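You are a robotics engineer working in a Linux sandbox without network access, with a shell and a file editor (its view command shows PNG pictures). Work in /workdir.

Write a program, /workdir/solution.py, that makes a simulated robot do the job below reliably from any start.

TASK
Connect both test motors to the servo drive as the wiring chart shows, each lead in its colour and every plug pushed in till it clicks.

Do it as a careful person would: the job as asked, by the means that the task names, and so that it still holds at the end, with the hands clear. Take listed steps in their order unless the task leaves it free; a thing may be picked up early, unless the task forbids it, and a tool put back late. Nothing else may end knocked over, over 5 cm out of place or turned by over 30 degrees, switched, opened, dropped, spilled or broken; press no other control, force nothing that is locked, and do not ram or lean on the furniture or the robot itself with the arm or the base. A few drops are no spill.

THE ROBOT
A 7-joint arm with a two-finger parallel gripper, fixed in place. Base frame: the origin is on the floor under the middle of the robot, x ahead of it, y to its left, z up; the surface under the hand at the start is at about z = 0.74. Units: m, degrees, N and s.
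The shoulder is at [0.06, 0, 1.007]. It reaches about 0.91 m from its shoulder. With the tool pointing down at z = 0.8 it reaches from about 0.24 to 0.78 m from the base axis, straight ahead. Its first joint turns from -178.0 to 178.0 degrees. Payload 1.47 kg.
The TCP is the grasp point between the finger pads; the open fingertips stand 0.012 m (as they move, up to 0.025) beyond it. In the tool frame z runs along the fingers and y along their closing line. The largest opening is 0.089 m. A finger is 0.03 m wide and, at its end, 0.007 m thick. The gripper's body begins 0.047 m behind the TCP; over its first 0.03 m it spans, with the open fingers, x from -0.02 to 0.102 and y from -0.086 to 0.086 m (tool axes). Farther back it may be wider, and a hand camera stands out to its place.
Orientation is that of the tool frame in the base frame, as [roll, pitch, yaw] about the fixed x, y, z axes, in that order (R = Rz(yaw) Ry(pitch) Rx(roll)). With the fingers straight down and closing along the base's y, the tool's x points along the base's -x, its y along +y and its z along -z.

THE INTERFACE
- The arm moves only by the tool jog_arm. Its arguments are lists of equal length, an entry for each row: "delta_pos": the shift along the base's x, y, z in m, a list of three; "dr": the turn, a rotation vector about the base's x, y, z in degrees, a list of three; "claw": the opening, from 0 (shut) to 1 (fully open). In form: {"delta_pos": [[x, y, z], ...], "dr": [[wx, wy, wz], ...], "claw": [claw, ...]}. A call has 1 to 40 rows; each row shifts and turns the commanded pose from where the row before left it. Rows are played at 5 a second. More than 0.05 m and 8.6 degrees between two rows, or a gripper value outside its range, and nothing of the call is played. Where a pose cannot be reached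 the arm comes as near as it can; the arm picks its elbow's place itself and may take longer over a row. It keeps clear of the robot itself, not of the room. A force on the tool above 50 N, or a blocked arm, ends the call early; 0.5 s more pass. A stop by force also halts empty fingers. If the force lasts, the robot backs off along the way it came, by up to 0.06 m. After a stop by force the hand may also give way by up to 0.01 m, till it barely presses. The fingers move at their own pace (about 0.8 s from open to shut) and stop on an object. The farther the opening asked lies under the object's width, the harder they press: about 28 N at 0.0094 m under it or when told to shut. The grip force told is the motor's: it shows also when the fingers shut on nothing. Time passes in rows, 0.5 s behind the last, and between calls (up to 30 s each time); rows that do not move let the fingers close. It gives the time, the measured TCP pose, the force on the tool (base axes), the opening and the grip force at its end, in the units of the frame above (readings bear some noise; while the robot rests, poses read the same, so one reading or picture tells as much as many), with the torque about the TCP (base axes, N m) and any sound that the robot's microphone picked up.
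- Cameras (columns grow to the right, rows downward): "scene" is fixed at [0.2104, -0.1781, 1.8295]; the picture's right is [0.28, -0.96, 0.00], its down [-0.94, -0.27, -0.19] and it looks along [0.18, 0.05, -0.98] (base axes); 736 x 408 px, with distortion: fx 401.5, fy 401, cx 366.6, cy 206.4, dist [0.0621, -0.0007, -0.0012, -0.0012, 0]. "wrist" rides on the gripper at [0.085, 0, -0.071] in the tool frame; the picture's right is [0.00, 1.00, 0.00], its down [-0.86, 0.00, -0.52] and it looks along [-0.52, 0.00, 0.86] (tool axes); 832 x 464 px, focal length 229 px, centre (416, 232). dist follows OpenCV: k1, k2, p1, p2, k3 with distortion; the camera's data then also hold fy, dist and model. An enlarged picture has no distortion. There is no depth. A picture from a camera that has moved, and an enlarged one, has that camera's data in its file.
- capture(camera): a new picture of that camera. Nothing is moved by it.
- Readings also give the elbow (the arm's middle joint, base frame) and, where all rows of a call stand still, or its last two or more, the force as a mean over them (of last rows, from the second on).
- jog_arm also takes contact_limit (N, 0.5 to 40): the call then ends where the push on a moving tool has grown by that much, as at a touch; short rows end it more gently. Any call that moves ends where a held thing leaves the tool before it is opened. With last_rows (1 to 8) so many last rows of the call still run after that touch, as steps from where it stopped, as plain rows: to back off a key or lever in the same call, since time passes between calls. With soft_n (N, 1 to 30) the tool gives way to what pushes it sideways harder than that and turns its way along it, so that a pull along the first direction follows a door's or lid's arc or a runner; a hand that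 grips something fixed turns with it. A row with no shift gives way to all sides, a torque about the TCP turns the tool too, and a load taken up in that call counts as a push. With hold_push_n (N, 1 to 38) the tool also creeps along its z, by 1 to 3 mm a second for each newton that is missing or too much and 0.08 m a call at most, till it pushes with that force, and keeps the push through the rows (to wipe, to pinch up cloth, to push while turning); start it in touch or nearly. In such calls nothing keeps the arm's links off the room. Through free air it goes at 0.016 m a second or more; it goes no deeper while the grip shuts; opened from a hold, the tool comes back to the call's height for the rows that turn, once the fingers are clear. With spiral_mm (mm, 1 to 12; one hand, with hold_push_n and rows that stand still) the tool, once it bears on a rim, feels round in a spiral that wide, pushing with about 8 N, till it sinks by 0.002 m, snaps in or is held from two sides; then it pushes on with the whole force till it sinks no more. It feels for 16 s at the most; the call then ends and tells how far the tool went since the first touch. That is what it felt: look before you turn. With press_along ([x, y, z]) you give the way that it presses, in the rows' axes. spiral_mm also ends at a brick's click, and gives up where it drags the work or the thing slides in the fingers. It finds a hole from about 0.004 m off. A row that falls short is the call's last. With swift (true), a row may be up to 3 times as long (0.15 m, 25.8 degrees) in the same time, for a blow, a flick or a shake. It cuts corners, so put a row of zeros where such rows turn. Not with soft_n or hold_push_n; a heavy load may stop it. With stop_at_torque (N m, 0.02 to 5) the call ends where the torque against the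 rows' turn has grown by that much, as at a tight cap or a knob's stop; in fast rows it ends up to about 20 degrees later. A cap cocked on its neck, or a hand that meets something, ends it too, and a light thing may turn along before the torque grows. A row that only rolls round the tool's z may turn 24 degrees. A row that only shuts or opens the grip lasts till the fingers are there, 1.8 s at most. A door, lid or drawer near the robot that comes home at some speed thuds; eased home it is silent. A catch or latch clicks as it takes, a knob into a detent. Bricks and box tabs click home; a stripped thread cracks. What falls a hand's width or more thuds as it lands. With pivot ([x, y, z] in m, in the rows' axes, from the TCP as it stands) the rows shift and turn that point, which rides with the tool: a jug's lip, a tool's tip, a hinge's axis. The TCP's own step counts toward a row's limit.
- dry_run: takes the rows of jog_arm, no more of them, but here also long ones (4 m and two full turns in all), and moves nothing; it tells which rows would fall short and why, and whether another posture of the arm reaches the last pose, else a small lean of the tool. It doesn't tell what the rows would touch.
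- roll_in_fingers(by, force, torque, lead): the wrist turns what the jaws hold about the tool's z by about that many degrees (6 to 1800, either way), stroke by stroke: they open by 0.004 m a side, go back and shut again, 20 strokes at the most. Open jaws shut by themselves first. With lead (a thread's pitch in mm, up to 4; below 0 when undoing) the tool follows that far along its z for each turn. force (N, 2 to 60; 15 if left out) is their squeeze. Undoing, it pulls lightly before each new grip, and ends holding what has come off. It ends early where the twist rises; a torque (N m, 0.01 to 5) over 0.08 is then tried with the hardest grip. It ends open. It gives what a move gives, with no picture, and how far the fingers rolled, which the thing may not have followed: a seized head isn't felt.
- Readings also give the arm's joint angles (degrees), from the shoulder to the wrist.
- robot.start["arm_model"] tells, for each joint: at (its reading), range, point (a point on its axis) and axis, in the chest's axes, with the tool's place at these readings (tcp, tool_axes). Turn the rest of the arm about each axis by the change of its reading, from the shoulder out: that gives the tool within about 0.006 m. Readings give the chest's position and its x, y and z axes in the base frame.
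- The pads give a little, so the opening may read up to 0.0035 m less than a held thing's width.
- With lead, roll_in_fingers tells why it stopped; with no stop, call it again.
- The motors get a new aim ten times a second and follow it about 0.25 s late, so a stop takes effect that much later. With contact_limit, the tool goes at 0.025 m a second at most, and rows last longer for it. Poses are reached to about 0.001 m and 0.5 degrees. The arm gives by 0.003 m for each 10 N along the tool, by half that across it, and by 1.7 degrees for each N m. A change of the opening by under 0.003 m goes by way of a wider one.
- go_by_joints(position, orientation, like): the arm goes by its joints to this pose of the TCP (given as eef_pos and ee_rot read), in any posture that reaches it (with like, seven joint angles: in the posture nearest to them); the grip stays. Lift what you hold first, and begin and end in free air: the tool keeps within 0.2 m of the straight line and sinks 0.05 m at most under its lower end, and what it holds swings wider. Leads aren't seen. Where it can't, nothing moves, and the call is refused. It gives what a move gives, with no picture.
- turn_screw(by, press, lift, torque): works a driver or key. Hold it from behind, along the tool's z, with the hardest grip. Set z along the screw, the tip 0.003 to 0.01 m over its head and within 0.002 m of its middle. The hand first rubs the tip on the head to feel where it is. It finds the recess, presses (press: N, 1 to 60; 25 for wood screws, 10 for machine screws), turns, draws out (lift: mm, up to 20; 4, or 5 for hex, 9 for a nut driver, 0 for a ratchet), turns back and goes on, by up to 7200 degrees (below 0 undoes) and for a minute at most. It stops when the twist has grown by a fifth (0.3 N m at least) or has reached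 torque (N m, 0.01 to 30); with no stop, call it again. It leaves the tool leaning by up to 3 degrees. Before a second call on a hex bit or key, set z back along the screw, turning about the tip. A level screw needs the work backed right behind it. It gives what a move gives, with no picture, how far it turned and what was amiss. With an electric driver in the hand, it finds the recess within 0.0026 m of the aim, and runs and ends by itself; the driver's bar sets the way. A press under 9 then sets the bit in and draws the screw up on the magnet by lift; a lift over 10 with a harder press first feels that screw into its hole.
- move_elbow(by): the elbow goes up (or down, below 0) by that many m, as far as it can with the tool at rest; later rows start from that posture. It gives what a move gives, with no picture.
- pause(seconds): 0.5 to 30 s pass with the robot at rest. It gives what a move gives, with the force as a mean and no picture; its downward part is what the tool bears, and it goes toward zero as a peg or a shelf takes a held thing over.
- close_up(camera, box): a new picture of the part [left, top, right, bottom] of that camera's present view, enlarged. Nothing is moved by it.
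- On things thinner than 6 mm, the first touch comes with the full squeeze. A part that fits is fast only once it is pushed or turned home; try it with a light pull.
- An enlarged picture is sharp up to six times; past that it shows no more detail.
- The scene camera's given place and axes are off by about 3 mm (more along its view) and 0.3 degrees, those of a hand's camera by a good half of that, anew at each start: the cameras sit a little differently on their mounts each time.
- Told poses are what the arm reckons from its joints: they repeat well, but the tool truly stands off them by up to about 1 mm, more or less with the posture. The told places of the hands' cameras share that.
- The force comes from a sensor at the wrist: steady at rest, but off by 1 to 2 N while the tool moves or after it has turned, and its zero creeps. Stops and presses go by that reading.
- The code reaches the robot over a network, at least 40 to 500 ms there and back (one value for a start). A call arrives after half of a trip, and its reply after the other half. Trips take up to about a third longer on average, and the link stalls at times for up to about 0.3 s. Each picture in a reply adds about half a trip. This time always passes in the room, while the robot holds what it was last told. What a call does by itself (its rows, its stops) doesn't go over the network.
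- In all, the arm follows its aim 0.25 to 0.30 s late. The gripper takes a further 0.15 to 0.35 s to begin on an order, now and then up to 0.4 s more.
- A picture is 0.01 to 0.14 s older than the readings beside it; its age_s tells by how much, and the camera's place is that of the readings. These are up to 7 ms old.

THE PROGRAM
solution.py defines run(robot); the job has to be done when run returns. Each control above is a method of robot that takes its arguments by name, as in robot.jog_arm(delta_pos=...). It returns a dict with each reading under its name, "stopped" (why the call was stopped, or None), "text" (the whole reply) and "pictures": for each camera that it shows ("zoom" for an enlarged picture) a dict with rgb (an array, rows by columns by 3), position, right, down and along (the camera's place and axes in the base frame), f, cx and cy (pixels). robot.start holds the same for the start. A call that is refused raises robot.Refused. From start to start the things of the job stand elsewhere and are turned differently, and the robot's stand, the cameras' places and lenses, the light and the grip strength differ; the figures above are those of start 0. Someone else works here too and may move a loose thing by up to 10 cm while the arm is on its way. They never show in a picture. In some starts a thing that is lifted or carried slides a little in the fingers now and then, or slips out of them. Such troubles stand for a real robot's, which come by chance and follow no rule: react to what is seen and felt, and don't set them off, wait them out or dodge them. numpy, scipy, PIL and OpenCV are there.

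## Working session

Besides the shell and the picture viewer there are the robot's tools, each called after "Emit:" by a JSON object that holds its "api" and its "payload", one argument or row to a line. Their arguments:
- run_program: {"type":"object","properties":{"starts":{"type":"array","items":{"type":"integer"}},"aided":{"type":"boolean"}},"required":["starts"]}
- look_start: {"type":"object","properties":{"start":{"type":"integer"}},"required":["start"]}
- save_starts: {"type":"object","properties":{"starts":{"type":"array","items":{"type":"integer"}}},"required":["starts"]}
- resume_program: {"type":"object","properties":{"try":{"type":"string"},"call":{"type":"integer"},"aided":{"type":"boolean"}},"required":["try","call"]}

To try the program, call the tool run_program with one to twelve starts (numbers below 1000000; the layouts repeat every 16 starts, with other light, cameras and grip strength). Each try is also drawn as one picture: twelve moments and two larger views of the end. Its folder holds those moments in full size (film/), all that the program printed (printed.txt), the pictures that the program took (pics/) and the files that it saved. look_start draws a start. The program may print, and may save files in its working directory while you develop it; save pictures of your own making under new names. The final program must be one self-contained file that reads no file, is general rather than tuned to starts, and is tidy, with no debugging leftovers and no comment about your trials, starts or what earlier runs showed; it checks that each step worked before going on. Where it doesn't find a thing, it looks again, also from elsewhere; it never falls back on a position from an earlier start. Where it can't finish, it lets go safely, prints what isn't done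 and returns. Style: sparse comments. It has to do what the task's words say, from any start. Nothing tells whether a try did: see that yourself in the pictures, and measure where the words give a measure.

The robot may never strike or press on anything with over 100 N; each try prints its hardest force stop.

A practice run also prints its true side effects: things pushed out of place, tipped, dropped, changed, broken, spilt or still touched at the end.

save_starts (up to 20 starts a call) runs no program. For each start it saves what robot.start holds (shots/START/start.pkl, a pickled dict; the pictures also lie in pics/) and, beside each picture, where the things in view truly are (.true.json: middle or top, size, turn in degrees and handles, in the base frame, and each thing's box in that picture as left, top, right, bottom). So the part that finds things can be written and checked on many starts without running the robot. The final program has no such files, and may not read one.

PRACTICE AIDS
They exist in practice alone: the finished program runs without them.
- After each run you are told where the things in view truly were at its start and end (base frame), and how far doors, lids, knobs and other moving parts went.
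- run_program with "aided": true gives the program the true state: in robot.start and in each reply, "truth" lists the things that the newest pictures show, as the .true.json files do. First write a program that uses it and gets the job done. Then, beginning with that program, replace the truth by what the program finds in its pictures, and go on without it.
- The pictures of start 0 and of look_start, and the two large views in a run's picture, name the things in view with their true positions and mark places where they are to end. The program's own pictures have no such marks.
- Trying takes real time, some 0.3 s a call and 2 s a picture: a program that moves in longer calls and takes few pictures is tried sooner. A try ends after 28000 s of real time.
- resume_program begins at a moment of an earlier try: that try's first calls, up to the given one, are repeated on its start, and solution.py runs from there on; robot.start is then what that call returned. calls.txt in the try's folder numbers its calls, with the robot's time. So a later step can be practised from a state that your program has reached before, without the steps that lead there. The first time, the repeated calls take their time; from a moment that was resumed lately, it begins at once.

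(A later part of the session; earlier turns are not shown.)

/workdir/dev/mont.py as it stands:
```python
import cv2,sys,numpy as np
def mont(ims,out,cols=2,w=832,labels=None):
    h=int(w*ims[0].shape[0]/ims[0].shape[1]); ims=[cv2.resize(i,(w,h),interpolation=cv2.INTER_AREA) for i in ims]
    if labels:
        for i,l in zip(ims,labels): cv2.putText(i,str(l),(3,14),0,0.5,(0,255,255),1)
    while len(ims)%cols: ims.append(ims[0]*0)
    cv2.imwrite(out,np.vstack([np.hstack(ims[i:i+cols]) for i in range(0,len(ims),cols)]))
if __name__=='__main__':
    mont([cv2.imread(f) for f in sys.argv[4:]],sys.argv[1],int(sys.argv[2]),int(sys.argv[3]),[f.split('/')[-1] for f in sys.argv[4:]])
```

```bash
cd /workdir && python3 dev/sum.py 25 | cut -c1-3800
```

```text
start114 OK #336 surveys 12  << #11 the fingertips do not stand out in the picture.>> G:lENC G:X3 O:lPWR O:X2(slide #106)(back #111) P:lBRK(back #134) P:X1(slide #158) O:X4 O:rPWR G:X5 G:rENC(skew #247) P:X6(slide #277) P:rBRK
start117 OK #308 surveys 14  G:rENC G:X5 P:rBRK P:X6 G:X3 G:lENC O:X2 O:lPWR(skew #191) P:lBRK P:X1 O:rPWR O:X4
start129 OK #442 surveys 26  P:X6 P:rBRK O:rPWR P:lBRK P:X1 G:lENC G:X3(pull s0175) O:X4 G:X3(slide #242)(back #247) G:X5(pull s0265) G:rENC G:X5(back #324)(miss#333)(miss#337)(miss#341)(rest #345) <<s0316 #354 it has shifted too far in the fingers.>> O:X2 O:lPWR(skew #386) G:X5
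start144 OK #331 surveys 13  O:lPWR O:X2 P:lBRK P:X1 G:lENC(slide #123)(back #127) G:X3 O:rPWR O:X4 P:X6(pull s0207) P:X6(back #244) P:rBRK G:X5 G:rENC(skew #301)
start147 OK #328 surveys 13  P:X6 P:rBRK O:rPWR O:X4 G:X5(slide #123)(back #128) G:rENC G:lENC G:X3 P:lBRK(pull s0208) P:lBRK P:X1 O:X2 O:lPWR
start148 FAIL #1418 surveys 74  P:rBRK O:X4 O:rPWR P:X6 G:X5(slide #123) G:rENC(skew #141) G:X3 G:lENC(miss#200) O:X2 P:lBRK P:X1(slide #259)(back #264) O:lPWR(pull s0279) O:lPWR(skew #316)(rest #331) <<s0316 #340 it has shifted too far in the fingers.>> O:lPWR(rest #358) <<s0343 #367 it has shifted too far in the fingers.>> O:lPWR(rest #385) <<s0370 #394 it has shifted too far in the fingers.>> O:lPWR(pull s0397) O:lPWR(rest #448) <<s0433 #457 it does not lie properly between the fingers.>> O:lPWR(rest #475) <<s0460 #484 it does not lie properly between the fingers.>> O:lPWR(rest #502) <<s0487 #511 it has shifted too far in the fingers.>> O:lPWR(pull s0514) O:lPWR(pull s0550) O:lPWR(slide #594)(rest #611) <<s0586 #620 it was held back on the way to the socket.>> O:lPWR(pull s0623) O:lPWR(pull s0658) O:lPWR(slide #692)(back #702)(rest #711) <<s0685 #720 it does not lie properly between the fingers.>> O:lPWR(pull s0723)(snag #747) O:lPWR(pull s0752) <<s0752 #762 another cable lies too close to its own.>> O:lPWR(pull s0769) <<s0769 #779 another cable lies too close to its own.>> O:lPWR(pull s0786) <<s0786 #796 another cable lies too close to its own.>> O:lPWR(pull s0803) <<s0803 #813 another cable lies too close to its own.>> O:lPWR(pull s0820) <<s0820 #830 another cable lies too close to its own.>> O:lPWR(pull s0837) <<s0837 #849 another cable lies too close to its own.>> O:lPWR(pull s0856) <<s0856 #870 another cable lies too close to its own.>> O:lPWR(pull s0882) <<s0882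 #892 another cable lies too close to its own.>> O:lPWR(pull s0899) <<s0899 #909 another cable lies too close to its own.>> O:lPWR(pull s0916) <<s0916 #930 another cable lies too close to its own.>> O:lPWR(pull s0942) <<s0942 #954 another cable lies too close to its own.>> O:lPWR(pull s0961) <<s0961 #971 another cable lies too close to its own.>> O:lPWR(pull s0978) <<s0978 #988 another cable lies too close to its own.>> O:lPWR(pull s0995) <<s0995 #1007 another cable lies too close to its own.>> O:lPWR(pull s1014) <<s1014 #1028 another cable lies too close to its own.>> O:lPWR(pull s1049) <<s1049 #1059 another cable lies too close to its own.>> O:lPWR(pull s1066) <<s1066 #1078 another cable lies too close to its own.>> O:lPWR(pull s1085) <<s1085 #1095 another cable lies too close to its own.>> O:lPWR(pull s1102) <<s1102 #1112 another cable lies too close to its own.>> O:lPWR(pull s1119) <<s1119 #1133 another cable lies too close to its own.>> O:lPWR(pull s1145) <<s1145 #1155 another cable lies too close to its own.>> O:lPWR(pull s1162) <<s1162 #1172 another cable lies too close to its own.>> O:lPWR(pull s1179) <<s1179 #1195 another cable lies too close to its own.>> O:lPWR(pull s1202) <<s1202 #1214 another cable lies too close to its own.>> O:lPWR(pull s1221) <<s1221 #1235 another cable lies too close to its own.>> O:lPWR(pull s1247) <<s1247 #1257 another cable lies too close to its own.>> O:lPWR(pull s1264) <<s1264 #1276 another cable lies too close to its own.>> O:lPWR(pull s1283) <<s1283 #1293 another cable lies too close to its own.>> O:lPWR(pull s1300) <<s1300 #1314 another cable lies too close to its own.>> O:lPWR(pull s1326) <<s1326 #1342 another cable lies too close to its own.>> O:lPWR(pull s1349) <<s1349 #1359 another cable lies too close to its own.>> O:lPWR(pull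 s1366) <<s1366 #1378 another cable lies too close to its own.>> O:lPWR(pull s1385) <<s1385 #1395 another cable lies too close to its own.>> O:lPWR(pull s1402) <<s1402 #1414 another cable lies too close to its own.>> <<s1402 #1418 left PWR.>>
start150 OK #346 surveys 14  O:lPWR G:X3 O:X2 P:lBRK(slide #102) G:lENC P:X1(pull s0143) P:X1 P:rBRK P:X6 O:rPWR O:X4 G:rENC G:X5(slide #317)(back #322)
start156 OK #331 surveys 14  << #11 the fingertips do not stand out in the picture.>> P:X6 P:rBRK O:rPWR O:X4 G:X5 G:rENC(skew #139) G:lENC G:X3 O:X2 O:lPWR P:lBRK(pull s0249) P:X1 P:lBRK(back #307)
start157 OK #313 surveys 14  O:lPWR O:X2 P:lBRK(back #87) P:X1 G:lENC(back #135) G:X3 O:rPWR O:X4 G:X5 P:X6(back #247) G:rENC P:rBRK(skew #283)
start158 OK #347 surveys 14  P:rBRK P:X6 O:rPWR O:X4 G:rENC G:X5(slide #145)(miss#159)(miss#163)(miss#167)(miss#171)(rest #174) <<s0138 #183 it did not go in as it was held.>> G:X5 P:lBRK P:X1 G:lENC G:X3 O:X2 O:lPWR(skew #317)
```

View /workdir/runs/025_start148/film.png

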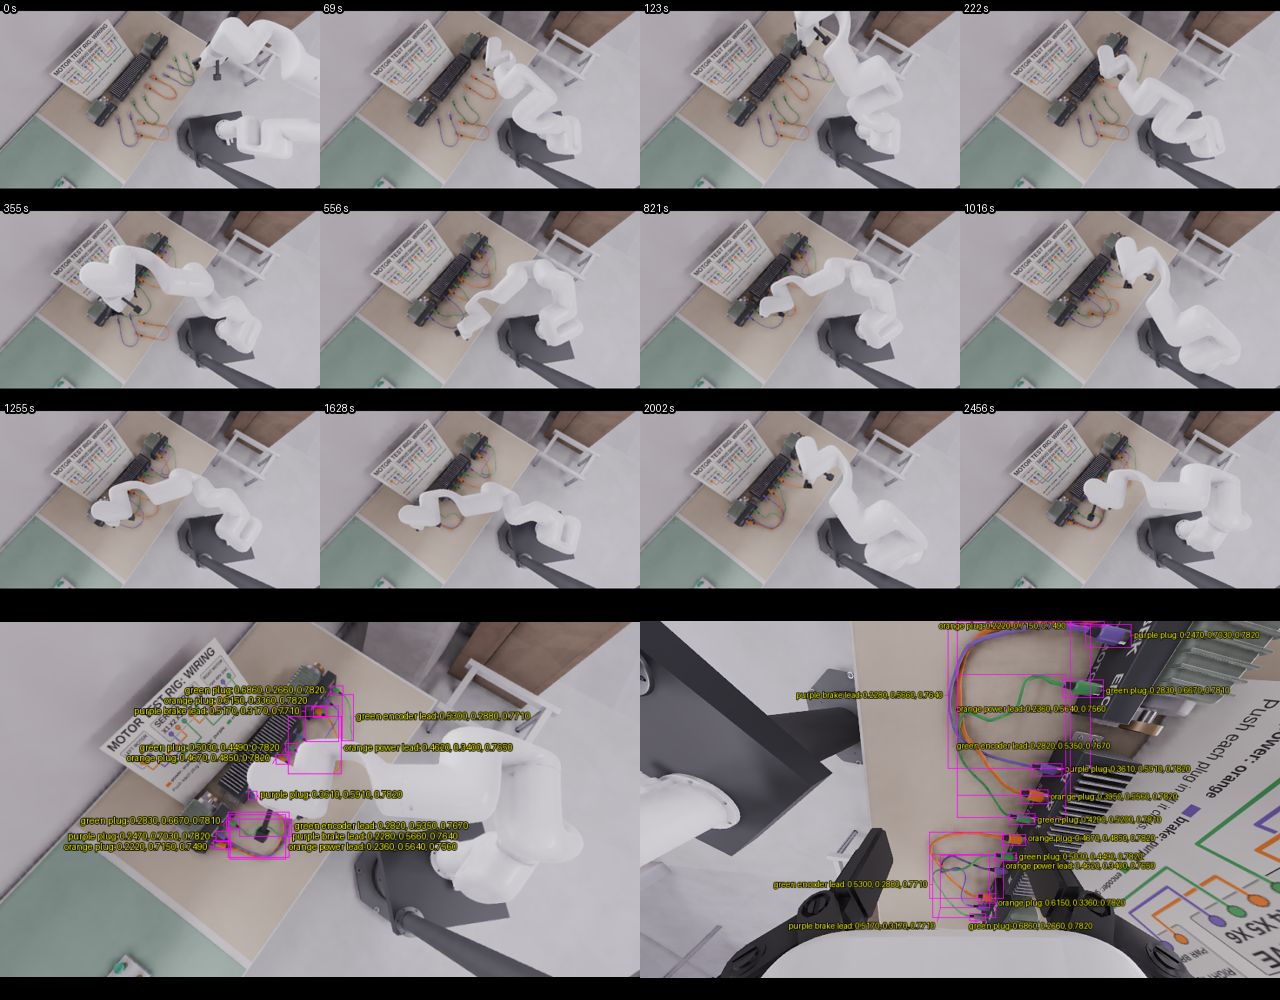

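```bash
cd /workdir && cat dev/f.sh dev/show.py dev/seq.py; bash dev/f.sh runs/025_start148 316 395 170 | head -120
```

```text
awk -v a="#$2 " -v b="#$3 " 'index($0,a){p=1} p{print} index($0,b){exit}' /workdir/runs/$1/log.txt | grep -v ' look ' | cut -c1-${4:-170}; echo
import sys,glob,pickle,cv2
sys.path.insert(0,'/workdir/dev')
from mont import mont
ims=[];lab=[]
for a in sys.argv[1:]:
    r,ns=a.split(':')
    for n in ns.split(','):
        f=min(glob.glob('/workdir/runs/%s/v*.pkl'%r),key=lambda f:abs(int(f.split('/')[-1][1:5])-int(n)))
        ims.append(cv2.imdecode(pickle.load(open(f,'rb'))['jpg'],1)); lab.append(r+' '+f.split('/')[-1][:-4])
mont(ims,'/workdir/v/a.png',2 if len(ims)<5 else 3,700 if len(ims)<5 else 600,lab)
import sys,cv2,glob,re,numpy as np
sys.path.insert(0,'/workdir/dev')
# seq.py rundir side(l/r/a) first last : the survey before each piece of work
r,side,lo,hi=sys.argv[1],sys.argv[2],int(sys.argv[3]),int(sys.argv[4])
ims=[];s=None;first=None
for l in open('/workdir/runs/'+r+'/log.txt'):
    if l.startswith('   survey'):
        s=l.split()[1]; first=first or s
    if l.startswith('WORK'):
        if lo<=int(first[1:])<=hi:
            im=cv2.imread('/workdir/runs/%s/%s.jpg'%(r,first)); w=im.shape[1]
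            im=np.ascontiguousarray({'l':im[:400,60:660],'r':im[:400,w-660:w-60],'a':im}[side])
            cv2.putText(im,first+' '+l[5:l.index(' [')],(4,im.shape[0]-8),0,0.6,(0,0,0),2); ims.append(im)
        first=None
c=4 if side!='a' else 2
ims=[cv2.resize(i,None,fx=.75,fy=.75,interpolation=cv2.INTER_AREA) for i in ims]
while len(ims)%c: ims.append(0*ims[0])
cv2.imwrite(sys.argv[5] if len(sys.argv)>5 else '/workdir/v/a.png',np.vstack([np.hstack(ims[i:i+c]) for i in range(0,len(ims),c)]))
awk: fatal: cannot open file `/workdir/runs/runs/025_start148/log.txt' for reading: No such file or directory
```

```bash
cd /workdir && bash dev/f.sh 025_start148 316 388 190 | head -130; python3 dev/seq.py 025_start148 l 150 760 v/c.png
```

```text
   survey s0316 376/0.09 379/0.08 379/0.00 235/0.51 380/0.14 388/0.13 set()
   plan {'left PWR': (0.1, 0.11)}
WORK orange left PWR [-0.2265, 0.252, 0.7485] 84.0
   skew -21.9938
    #317 jog t 546.6 [0.1016, 0.6061, 0.8902] F [0.7, 0.8, -0.4] w 0.0401 J [40, 52, 68, 85, -49, 75, -174] 
    #319 jog t 548.1 [0.1273, 0.5245, 0.8802] F [0.5, 0.5, 0.0] w 0.0401 J [20, 45, 77, 107, -48, 68, -172] 
    #320 jog t 549.2 [0.1272, 0.5249, 0.8349] F [0.6, 0.2, -0.1] w 0.0401 J [22, 48, 72, 109, -52, 64, -171] 
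   examine [-0.2264, 0.2523, 0.7476] 85.4 -2.5 score 0.84 
   room -0.006 0.0206 True [0.2601, 0.0, 0.9656]
   room -0.003 0.0217 True [0.2601, 0.0, 0.9656]
   room -0.01 0.0191 True [0.2601, 0.0, 0.9656]
   room -0.014 0.0171 True [0.2601, 0.0, 0.9656]
   room -0.021 0.0106 True [0.2601, 0.0, 0.9656]
   room 0.004 0.0243 True [0.2601, 0.0, 0.9656]
   room -0.027 0.005 True [0.2601, 0.0, 0.9656]
   room 0.014 0.0281 True [0.2601, 0.0, 0.9656]
   room 0.025 0.0322 True [0.2601, 0.0, 0.9656]
   room 0.037 0.0448 True [0.2601, 0.0, 0.9656]
   room 0.048 0.058 True [0.2601, 0.0, 0.9656]
    #322 jog t 550.7 [0.127, 0.524, 0.8353] F [0.7, 0.6, -0.5] w 0.0401 J [10, 48, 75, 122, -60, 44, -168] 
    #323 jog t 554.2 [0.1267, 0.5239, 0.7692] F [0.0, -0.1, 0.2] w 0.0401 J [16, 52, 65, 121, -68, 38, -164] 6.0
    #324 jog t 555.7 [0.1268, 0.524, 0.7694] F [0.2, 0.0, -0.1] w 0.0167 J [16, 52, 65, 121, -68, 38, -164] 
    #325 jog t 558.8 [0.1264, 0.524, 0.8255] F [-0.1, 0.3, -0.1] w 0.0167 J [11, 49, 74, 122, -61, 43, -167] 7.0
    #326 dry every row is in reach
    #327 jog t 567.7 [0.192, 0.7187, 0.8253] F [0.6, -0.3, -0.3] w 0.0167 J [49, 60, 49, 73, -58, 50, -112] 10.0
    #328 jog t 569.6 [0.192, 0.7192, 0.7994] F [0.4, -0.3, 0.0] w 0.0167 J [50, 62, 47, 72, -59, 48, -111] 10.0
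   inhand [-0.0357, 0.3393, 0.7783] -2.6 -2.3 score 0.56 
   held moved [0.0001, -0.0, 0.0002] -16.334 -18.9954
    #330 jog t 572.7 [0.1917, 0.7189, 0.8252] F [0.4, -0.4, -0.1] w 0.0167 J [49, 60, 49, 73, -57, 50, -112] 
    #331 dry every row is in reach
   rest [-0.0634, 0.1837, 0.7485] 15.7443 0.7
    #332 jog t 579.7 [0.2821, 0.5916, 0.8257] F [0.1, 0.3, -0.4] w 0.0167 J [25, 47, 55, 98, -58, 48, -131] 10.0
    #333 jog t 583.1 [0.2825, 0.5916, 0.7692] F [0.5, -0.1, 0.0] w 0.0167 J [28, 52, 49, 98, -63, 43, -127] 6.0 stopped in row 12: the force on the tool changed by as much as was asked; the 
    #334 jog t 584.3 [0.2827, 0.5915, 0.7692] F [0.3, -0.3, -0.2] w 0.0265 J [28, 52, 49, 98, -63, 43, -127] 
    #335 jog t 585.8 [0.2827, 0.5914, 0.7692] F [0.2, -0.2, -0.1] w 0.0296 J [28, 52, 49, 98, -63, 42, -127] 
    #336 jog t 587.6 [0.2826, 0.5914, 0.7948] F [0.1, -0.1, -0.2] w 0.0296 J [27, 49, 52, 99, -61, 44, -129] 3.5
    #337 jog t 588.9 [0.2828, 0.5912, 0.795] F [0.1, -0.1, -0.1] w 0.0496 J [27, 49, 52, 98, -60, 45, -129] 
    #338 jog t 591.6 [0.283, 0.5911, 0.836] F [0.0, -0.1, -0.2] w 0.0496 J [25, 46, 55, 98, -56, 48, -132] 3.5
    #339 jog t 593.3 [0.2832, 0.5912, 0.8355] F [0.0, 0.1, -0.2] w 0.0884 J [25, 46, 55, 98, -56, 48, -132] 
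    #340 jog t 599.3 [0.2831, 0.5908, 0.9708] F [-0.1, -0.2, -0.2] w 0.0887 J [21, 37, 65, 91, -44, 62, -140] 3.5
PRINT The plug for left PWR: it has shifted too far in the fingers.
TROUBLE it has shifted too far in the fingers
    #341 jog t 600.9 [0.2463, 0.5391, 1.101] F [-0.3, -0.4, 0.1] w 0.0887 J [50, 47, 56, 33, -32, 119, -141] 
   survey s0343 386/-0.07 380/0.10 381/0.00 236/0.51 379/0.18 392/0.13 set()
   plan {'left PWR': (0.0, 0.3)}
WORK orange left PWR [-0.0585, 0.183, 0.7485] 12.0
   skew 0.0
    #344 jog t 604.5 [0.3325, 0.6631, 0.8911] F [0.0, -0.3, 0.4] w 0.0248 J [47, 64, 53, 45, -48, 81, -154] 
    #346 jog t 606.1 [0.2877, 0.5958, 0.881] F [0.0, -0.4, 0.2] w 0.0248 J [33, 52, 58, 76, -44, 75, -145] 
    #347 jog t 607.2 [0.2872, 0.596, 0.8348] F [-0.1, -0.2, 0.1] w 0.0248 J [33, 55, 55, 78, -46, 70, -144] 
   examine [-0.0619, 0.1831, 0.749] 12.6 -6.4 score 0.83 
   room -0.006 0.0175 True [0.2601, 0.0, 0.9656]
   room -0.003 0.0186 True [0.2601, 0.0, 0.9656]
   room -0.01 0.0155 True [0.2601, 0.0, 0.9656]
   room -0.014 0.0136 True [0.2601, 0.0, 0.9656]
    #349 jog t 608.9 [0.2843, 0.5932, 0.8355] F [-0.1, -0.4, 0.1] w 0.0248 J [24, 47, 57, 98, -58, 49, -133] 
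    #350 jog t 612.4 [0.2848, 0.5928, 0.7697] F [0.1, 0.1, 0.1] w 0.0248 J [28, 53, 50, 98, -64, 43, -129] 6.0
    #351 jog t 613.7 [0.2847, 0.5928, 0.7697] F [0.2, 0.2, -0.1] w 0.0163 J [28, 53, 50, 98, -64, 43, -129] 
    #352 jog t 616.7 [0.2846, 0.593, 0.8258] F [-0.2, -0.1, -0.2] w 0.0163 J [25, 48, 55, 98, -58, 48, -132] 7.0
    #353 dry every row is in reach
    #354 jog t 623.9 [0.1904, 0.7211, 0.8261] F [0.8, -0.4, -0.8] w 0.0163 J [55, 59, 45, 70, -62, 55, -109] 10.0
    #355 jog t 625.8 [0.191, 0.7207, 0.7967] F [0.1, -0.2, 0.1] w 0.0163 J [55, 61, 43, 70, -64, 52, -107] 10.0
   inhand [-0.0344, 0.3384, 0.7768] -3.1 -1.4 score 0.52 
   held moved [-0.0001, 0.0, -0.0001] -21.377 -22.6357
    #357 jog t 628.6 [0.1901, 0.7208, 0.8252] F [0.0, -0.2, -0.4] w 0.0163 J [54, 59, 47, 70, -64, 55, -108] 
    #358 dry every row is in reach
   rest [-0.0627, 0.1859, 0.7485] 13.9544 0.7
    #359 jog t 635.6 [0.2818, 0.5943, 0.8255] F [0.1, 0.3, 0.0] w 0.0163 J [26, 47, 54, 97, -58, 48, -129] 10.0
    #360 jog t 638.7 [0.2819, 0.5953, 0.7698] F [0.2, -0.4, 2.7] w 0.0163 J [29, 53, 50, 97, -64, 44, -125] 6.0
    #361 jog t 640.0 [0.2819, 0.5943, 0.7679] F [0.8, -0.5, 1.1] w 0.0265 J [29, 53, 50, 97, -64, 44, -125] 
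    #362 jog t 641.5 [0.2819, 0.5944, 0.7679] F [0.0, -0.3, -0.1] w 0.0296 J [29, 53, 50, 97, -64, 44, -125] 
    #363 jog t 643.4 [0.2813, 0.5941, 0.7948] F [-0.2, 0.4, -0.2] w 0.0296 J [27, 50, 52, 98, -62, 46, -127] 3.5
    #364 jog t 644.9 [0.2812, 0.5941, 0.7949] F [-0.2, 0.5, -0.3] w 0.0496 J [27, 50, 52, 98, -62, 46, -127] 
    #365 jog t 647.3 [0.2817, 0.5942, 0.8351] F [0.3, -0.5, 0.0] w 0.0496 J [25, 47, 55, 97, -57, 49, -130] 3.5
    #366 jog t 648.8 [0.282, 0.5945, 0.8354] F [0.3, -0.2, 0.0] w 0.0884 J [25, 47, 55, 97, -57, 49, -130] 
    #367 jog t 654.9 [0.2817, 0.5945, 0.9701] F [-0.1, -0.3, 0.0] w 0.0884 J [22, 38, 65, 90, -45, 62, -138] 3.5
PRINT The plug for left PWR: it has shifted too far in the fingers.
TROUBLE it has shifted too far in the fingers
    #368 jog t 656.4 [0.2465, 0.5391, 1.1005] F [0.4, -1.1, 0.4] w 0.0884 J [49, 47, 57, 35, -32, 118, -141] 
   survey s0370 386/-0.08 381/0.05 380/0.01 235/0.50 379/0.17 389/0.08 set()
   plan {'left PWR': (0.0, 0.6)}
WORK orange left PWR [-0.0585, 0.186, 0.7485] 12.0
   skew 0.0
    #371 jog t 660.8 [0.3308, 0.6648, 0.8907] F [-0.1, 0.2, 0.2] w 0.0248 J [48, 64, 53, 45, -48, 80, -154] 
    #373 jog t 662.4 [0.285, 0.5984, 0.8809] F [-0.2, 0.0, 0.2] w 0.0248 J [32, 53, 59, 75, -45, 75, -145] 
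    #374 jog t 663.5 [0.2848, 0.5982, 0.8357] F [-0.2, 0.0, 0.4] w 0.0248 J [33, 56, 57, 78, -47, 70, -143] 
   examine [-0.0611, 0.1857, 0.749] 12.0 -6.8 score 0.84 
   room -0.006 0.0159 True [0.2601, 0.0, 0.9656]
   room -0.003 0.0171 True [0.2601, 0.0, 0.9656]
   room -0.01 0.0142 True [0.2601, 0.0, 0.9656]
   room -0.014 0.0123 True [0.2601, 0.0, 0.9656]
    #376 jog t 665.2 [0.2835, 0.5957, 0.8356] F [0.0, -0.2, 0.5] w 0.0248 J [25, 48, 56, 97, -58, 50, -132] 
    #377 jog t 668.6 [0.2832, 0.5957, 0.7699] F [0.1, 0.1, 0.1] w 0.0248 J [28, 53, 50, 97, -64, 43, -128] 6.0
    #378 jog t 670.1 [0.2834, 0.5957, 0.7701] F [-0.1, 0.2, 0.0] w 0.0163 J [28, 53, 50, 97, -64, 43, -128] 
    #379 jog t 674.0 [0.2837, 0.5954, 0.8251] F [0.2, 0.4, -0.1] w 0.0163 J [25, 49, 56, 97, -60, 49, -131] 7.0
    #380 dry every row is in reach
    #381 jog t 681.0 [0.1893, 0.7209, 0.8253] F [0.2, -0.6, -0.6] w 0.0167 J [55, 59, 46, 70, -64, 56, -108] 10.0
    #382 jog t 682.9 [0.1888, 0.722, 0.7979] F [0.2, -0.2, -0.1] w 0.0167 J [56, 61, 44, 70, -65, 53, -107] 10.0
   inhand [-0.0353, 0.3402, 0.7773] -2.9 -2.2 score 0.52 
   held moved [-0.0002, -0.0004, -0.0002] -21.9941 -24.0058
    #384 jog t 685.8 [0.1885, 0.7217, 0.8249] F [0.2, -0.1, -0.4] w 0.0167 J [55, 59, 45, 70, -63, 55, -108] 
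    #385 dry every row is in reach
   rest [-0.0627, 0.1885, 0.7485] 13.559 0.7
    #386 jog t 692.9 [0.2802, 0.5965, 0.8247] F [-0.2, -0.1, -0.4] w 0.0163 J [26, 48, 55, 97, -59, 49, -128] 10.0
    #387 jog t 695.9 [0.28, 0.5975, 0.77] F [0.3, 0.6, 1.3] w 0.0163 J [29, 53, 50, 97, -64, 44, -125] 6.0
    #388 jog t 697.2 [0.2799, 0.5969, 0.7686] F [-0.1, 0.0, 0.4] w 0.0265 J [29, 53, 50, 97, -64, 44, -125] 
```

View /workdir/v/c.png

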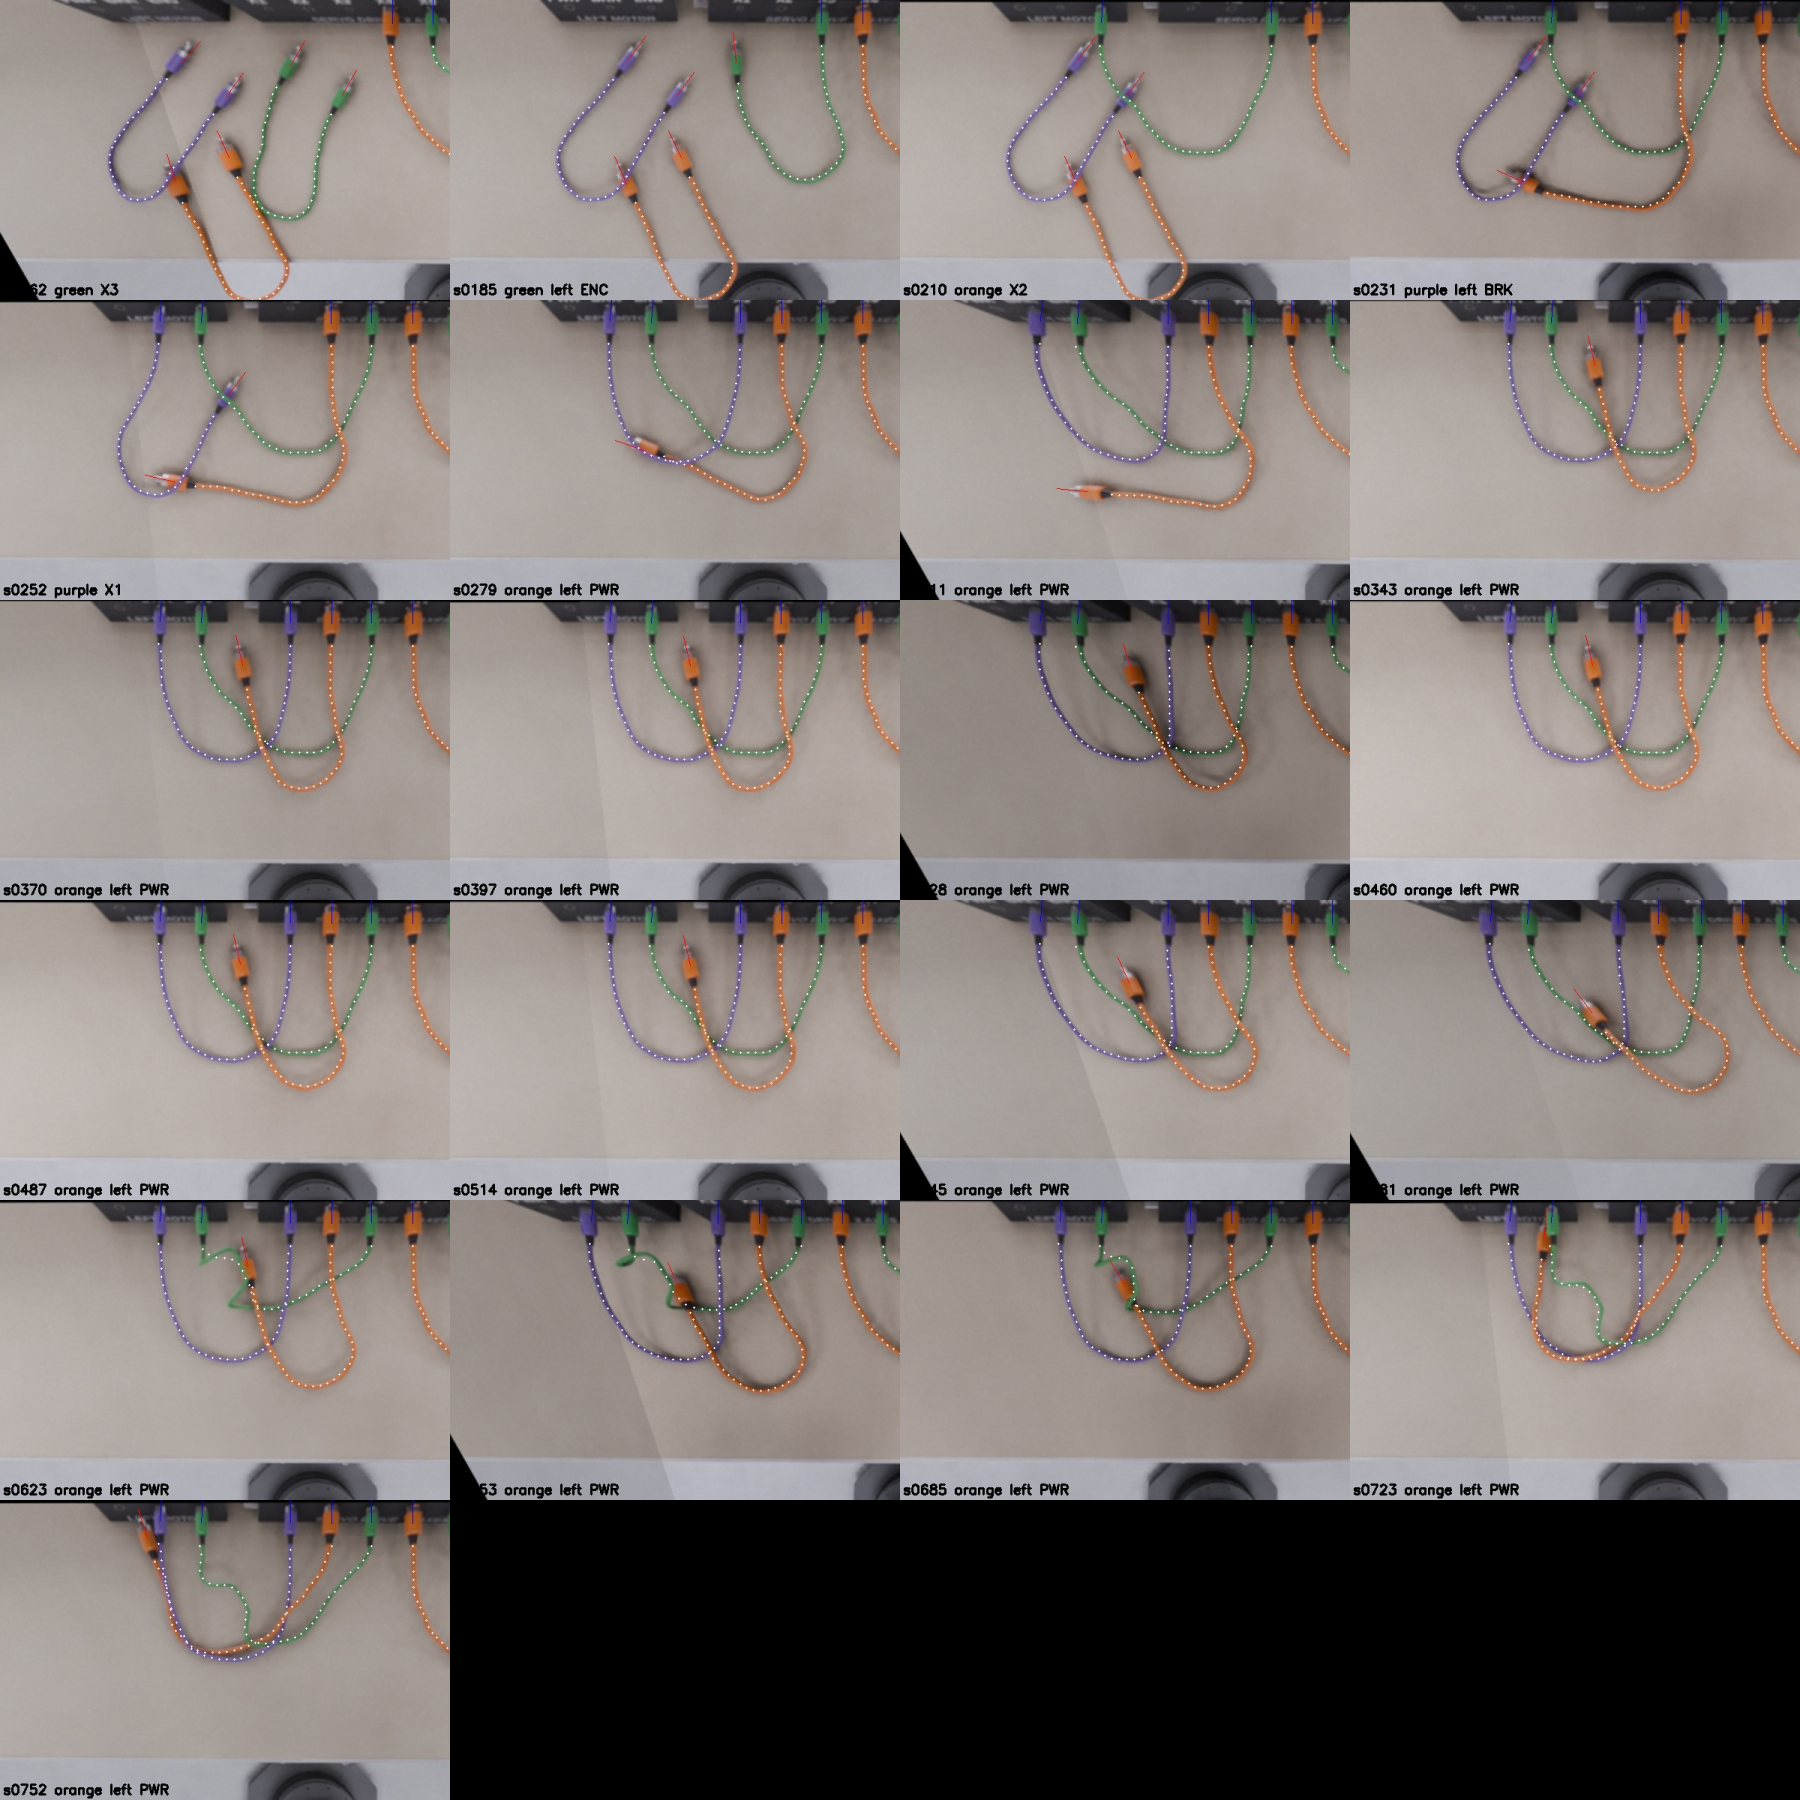

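```bash
cd /workdir && python3 dev/show.py 025_start148:329,356,446,473 025_start148:222,60 ; grep -n "corner\|^shift\|mouths" -A0 runs/025_start148/log.txt | cut -c1-600; grep "inhand\|held moved" runs/025_start148/log.txt | cut -c1-150; cat dev/hooks.py
```

```text
15:corner 0.1263 [-0.0, -0.0004, -0.0015]
16:corner 0.1238 [-0.0, -0.0011, -0.0016]
17:shift [0.0005, 0.0007, 0.001]
--
68:mouths [[0.0047, 0.3374, 0.7775], [0.0043, 0.2862, 0.7778], [-0.001, 0.2342, 0.7843], [-0.0005, 0.1254, 0.7829], [-0.0007, 0.0757, 0.7829], [0.0009, 0.0253, 0.7799], [0.0007, -0.0253, 0.7798], [0.0001, -0.0754, 0.7805], [-0.0005, -0.1257, 0.7808], [-0.003, -0.2357, 0.7826], [-0.0028, -0.2854, 0.782], [-0.0034, -0.335, 0.7823]]
   inhand [-0.0435, -0.2858, 0.7814] -0.3 -1.0 score 0.82 
   held moved [-0.0001, 0.0001, -0.0002] 0.3875 -0.7182
   inhand [-0.0389, -0.0255, 0.7798] 0.2 0.6 score 0.88 
   held moved [0.0006, -0.0002, 0.0006] -0.6823 0.0169
   inhand [-0.0427, -0.2356, 0.7829] -0.2 -0.3 score 0.83 
   held moved [-0.0, -0.0001, -0.0] -0.9191 -1.1598
   inhand [-0.0408, -0.1252, 0.7803] -0.1 -1.3 score 0.81 
   held moved [-0.0004, 0.0003, -0.0005] 2.0148 0.7085
   inhand [-0.0389, -0.0762, 0.7811] -0.0 0.9 score 0.88 
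   held moved [0.0003, 0.0, 0.0004] -1.3355 -0.3243
   inhand [-0.043, -0.3354, 0.7837] -0.2 -0.4 score 0.85 
   held moved [0.001, -0.0002, 0.0011] -2.5588 -2.8891
   inhand [-0.0387, 0.0253, 0.7798] -0.2 -0.7 score 0.83 
   held moved [-0.0001, -0.0002, -0.0001] 0.0521 -0.4969
   inhand [-0.0412, 0.2359, 0.7829] -2.9 -4.8 score 0.56 
   held moved [-0.0005, -0.0001, -0.0006] 0.7162 -4.1854
   inhand [-0.0404, 0.2374, 0.7837] -3.3 0.3 score 0.56 
   held moved [0.0, -0.0, 0.0001] -4.1854 -3.8917
   inhand [-0.0408, 0.0753, 0.7835] 0.1 1.1 score 0.88 
   held moved [0.0001, -0.0, 0.0001] -1.3327 -0.3378
   inhand [-0.0354, 0.2893, 0.7783] -3.3 -0.2 score 0.79 
   held moved [0.0001, 0.0001, 0.0001] -5.5841 -5.9817
   inhand [-0.0411, 0.1255, 0.7827] 0.1 -0.6 score 0.79 
   held moved [0.0003, -0.0005, 0.0003] 1.2654 0.6466
   inhand [-0.0357, 0.3393, 0.7783] -2.6 -2.3 score 0.56 
   held moved [0.0001, -0.0, 0.0002] -16.334 -18.9954
   inhand [-0.0344, 0.3384, 0.7768] -3.1 -1.4 score 0.52 
   held moved [-0.0001, 0.0, -0.0001] -21.377 -22.6357
   inhand [-0.0353, 0.3402, 0.7773] -2.9 -2.2 score 0.52 
   held moved [-0.0002, -0.0004, -0.0002] -21.9941 -24.0058
   inhand [-0.0351, 0.3386, 0.7772] -3.0 -2.3 score 0.49 
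   held moved [-0.0002, -0.0001, -0.0002] -19.9969 -22.4652
   inhand [-0.0354, 0.3397, 0.7779] -3.0 -2.3 score 0.48 
   held moved [-0.0002, -0.0002, -0.0002] -21.1777 -23.6313
   inhand [-0.0351, 0.3403, 0.7778] -2.8 -1.4 score 0.52 
   held moved [-0.0002, 0.0001, -0.0002] -21.4885 -22.9382
   inhand [-0.0334, 0.3389, 0.7789] -3.1 -0.2 score 0.4 
   held moved [0.0019, -0.0006, 0.0021] -23.2757 -23.3583

# ================= development hooks =================
import pickle as _pk
_LOG = open('log.txt', 'w')
_N = [0]
def log(*a):
    print(*[np.round(x, 4).tolist() if isinstance(x, (np.ndarray, float, np.floating)) else x for x in a], file=_LOG, flush=True)
class _Spy:
    def __init__(s, r): s._r = r; s.start = r.start; s.Refused = r.Refused; s.truth = r.start.get('truth'); s.n = 0
    def __getattr__(s, name):
        def call(**kw):
            s.n += 1; _N[0] = s.n
            r = getattr(s._r, name)(**kw)
            if r.get('pictures'): s.truth = r.get('truth')
            if 'eef_pos' in r:
                extra = [l[:150] for l in r['text'].split('\n') if not l.startswith(('t:', 'eef', 'ee_rot', 'contact_f', 'torque', 'grip_w', 'grasp_f', 'joint', 'elbow', 'chest', 'mean f'))]
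                log('    #%d' % s.n, name[:3], 't', r['t'], r['eef_pos'], 'F', r['contact_force'], 'w', r['grip_width'], 'J', [int(j) for j in r['joint angles']], kw.get('contact_limit', ''), *extra)
            elif name == 'dry_run': log('    #%d dry' % s.n, r['text'][:200])
            return r
        return call
_look = Arm.look
def _look2(self, *a, **k):
    import sys
    v = _look(self, *a, **k)
    f = sys._getframe(1)
    while f.f_code.co_name in ('look_at', '<listcomp>'): f = f.f_back
    v.tag = '%04d_%s' % (_N[0], f.f_code.co_name)
    _pk.dump(dict(jpg=cv2.imencode('.jpg', v.rgb[:, :, ::-1].astype(np.uint8), [cv2.IMWRITE_JPEG_QUALITY, 97, cv2.IMWRITE_JPEG_SAMPLING_FACTOR, cv2.IMWRITE_JPEG_SAMPLING_FACTOR_444])[1], position=v.position, matrix=v.matrix, turn=self.turn, origin=self.origin, tcp=self.position, hand=self.hand, width=self.width, shift=self.camera_shift, truth=self.robot.truth), open('v%s.pkl' % v.tag, 'wb'))
    log('    #%d look' % _N[0], v.tag)
    return v
Arm.look = _look2
_run = run
def run(robot):
    import builtins
    _p = builtins.print
    def print(*a, **k):
        if 'file' in k: _p(*a, **k)
        else: log('PRINT', *a); _last[:] = a
    _last = []; builtins.print = print
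    try: _run(_Spy(robot))
    finally: builtins.print = _p
    _p(*_last)
def dev_truth(job, tag, plug, score):
    arm = job.arm; T = [t for t in job.robot.truth or [] if t['name'] == plug.colour + ' plug']
    msg = ''
    if T:
        t = min(T, key=lambda t: np.linalg.norm(arm.turn.T @ (np.array(t['centre']) - arm.origin) - plug.centre))
        err = plug.centre - arm.turn.T @ (np.array(t['centre']) - arm.origin)
        msg = 'err mm %s yaw %.1f tilt %s' % (np.round(err * 1000, 1).tolist(), (plug.heading + bearing(arm.turn[:, 0]) - t['yaw']) % 180 - 90, t['tilt'])
    log('  ', tag, plug.centre, round(plug.heading, 1), round(plug.rise, 1), 'score', round(score, 2), msg)
def dev_survey(job, survey):
    tiles = survey.views
    im = np.max([v.flatten(v.rgb, survey.sheet) for v in tiles], 0)
    im = cv2.resize(np.ascontiguousarray(im[:, :, ::-1].astype(np.uint8)), None, fx=1.5, fy=1.5)
    for lead in job.leads:
        for p in survey.pixel(lead.path[::2]): cv2.circle(im, (p * 1.5 + .25).round().astype(int).tolist(), 1, (255, 255, 255), -1)
        for e in lead.ends:
            a, b = (survey.pixel(e.at(np.array([0, 0.04]))) * 1.5 + .25).round().astype(int).tolist()
            cv2.line(im, a, b, (0, 0, 255) if e.terminal is None else (255, 0, 0), 1)
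    log('   survey s%04d' % _N[0], ' '.join('%d/%.2f' % (length_of(l.path) * 1000, l.doubt) for l in job.leads), job.doubted)
    _pk.dump([(l.goals, l.path, [(e.colour, e.centre, e.heading, e.terminal) for e in l.ends]) for l in job.leads], open('l%04d.pkl' % _N[0], 'wb'))
    cv2.imwrite('s%04d.jpg' % _N[0], im.transpose(1, 0, 2)[::-1, ::-1][:440, 90:-90])
```

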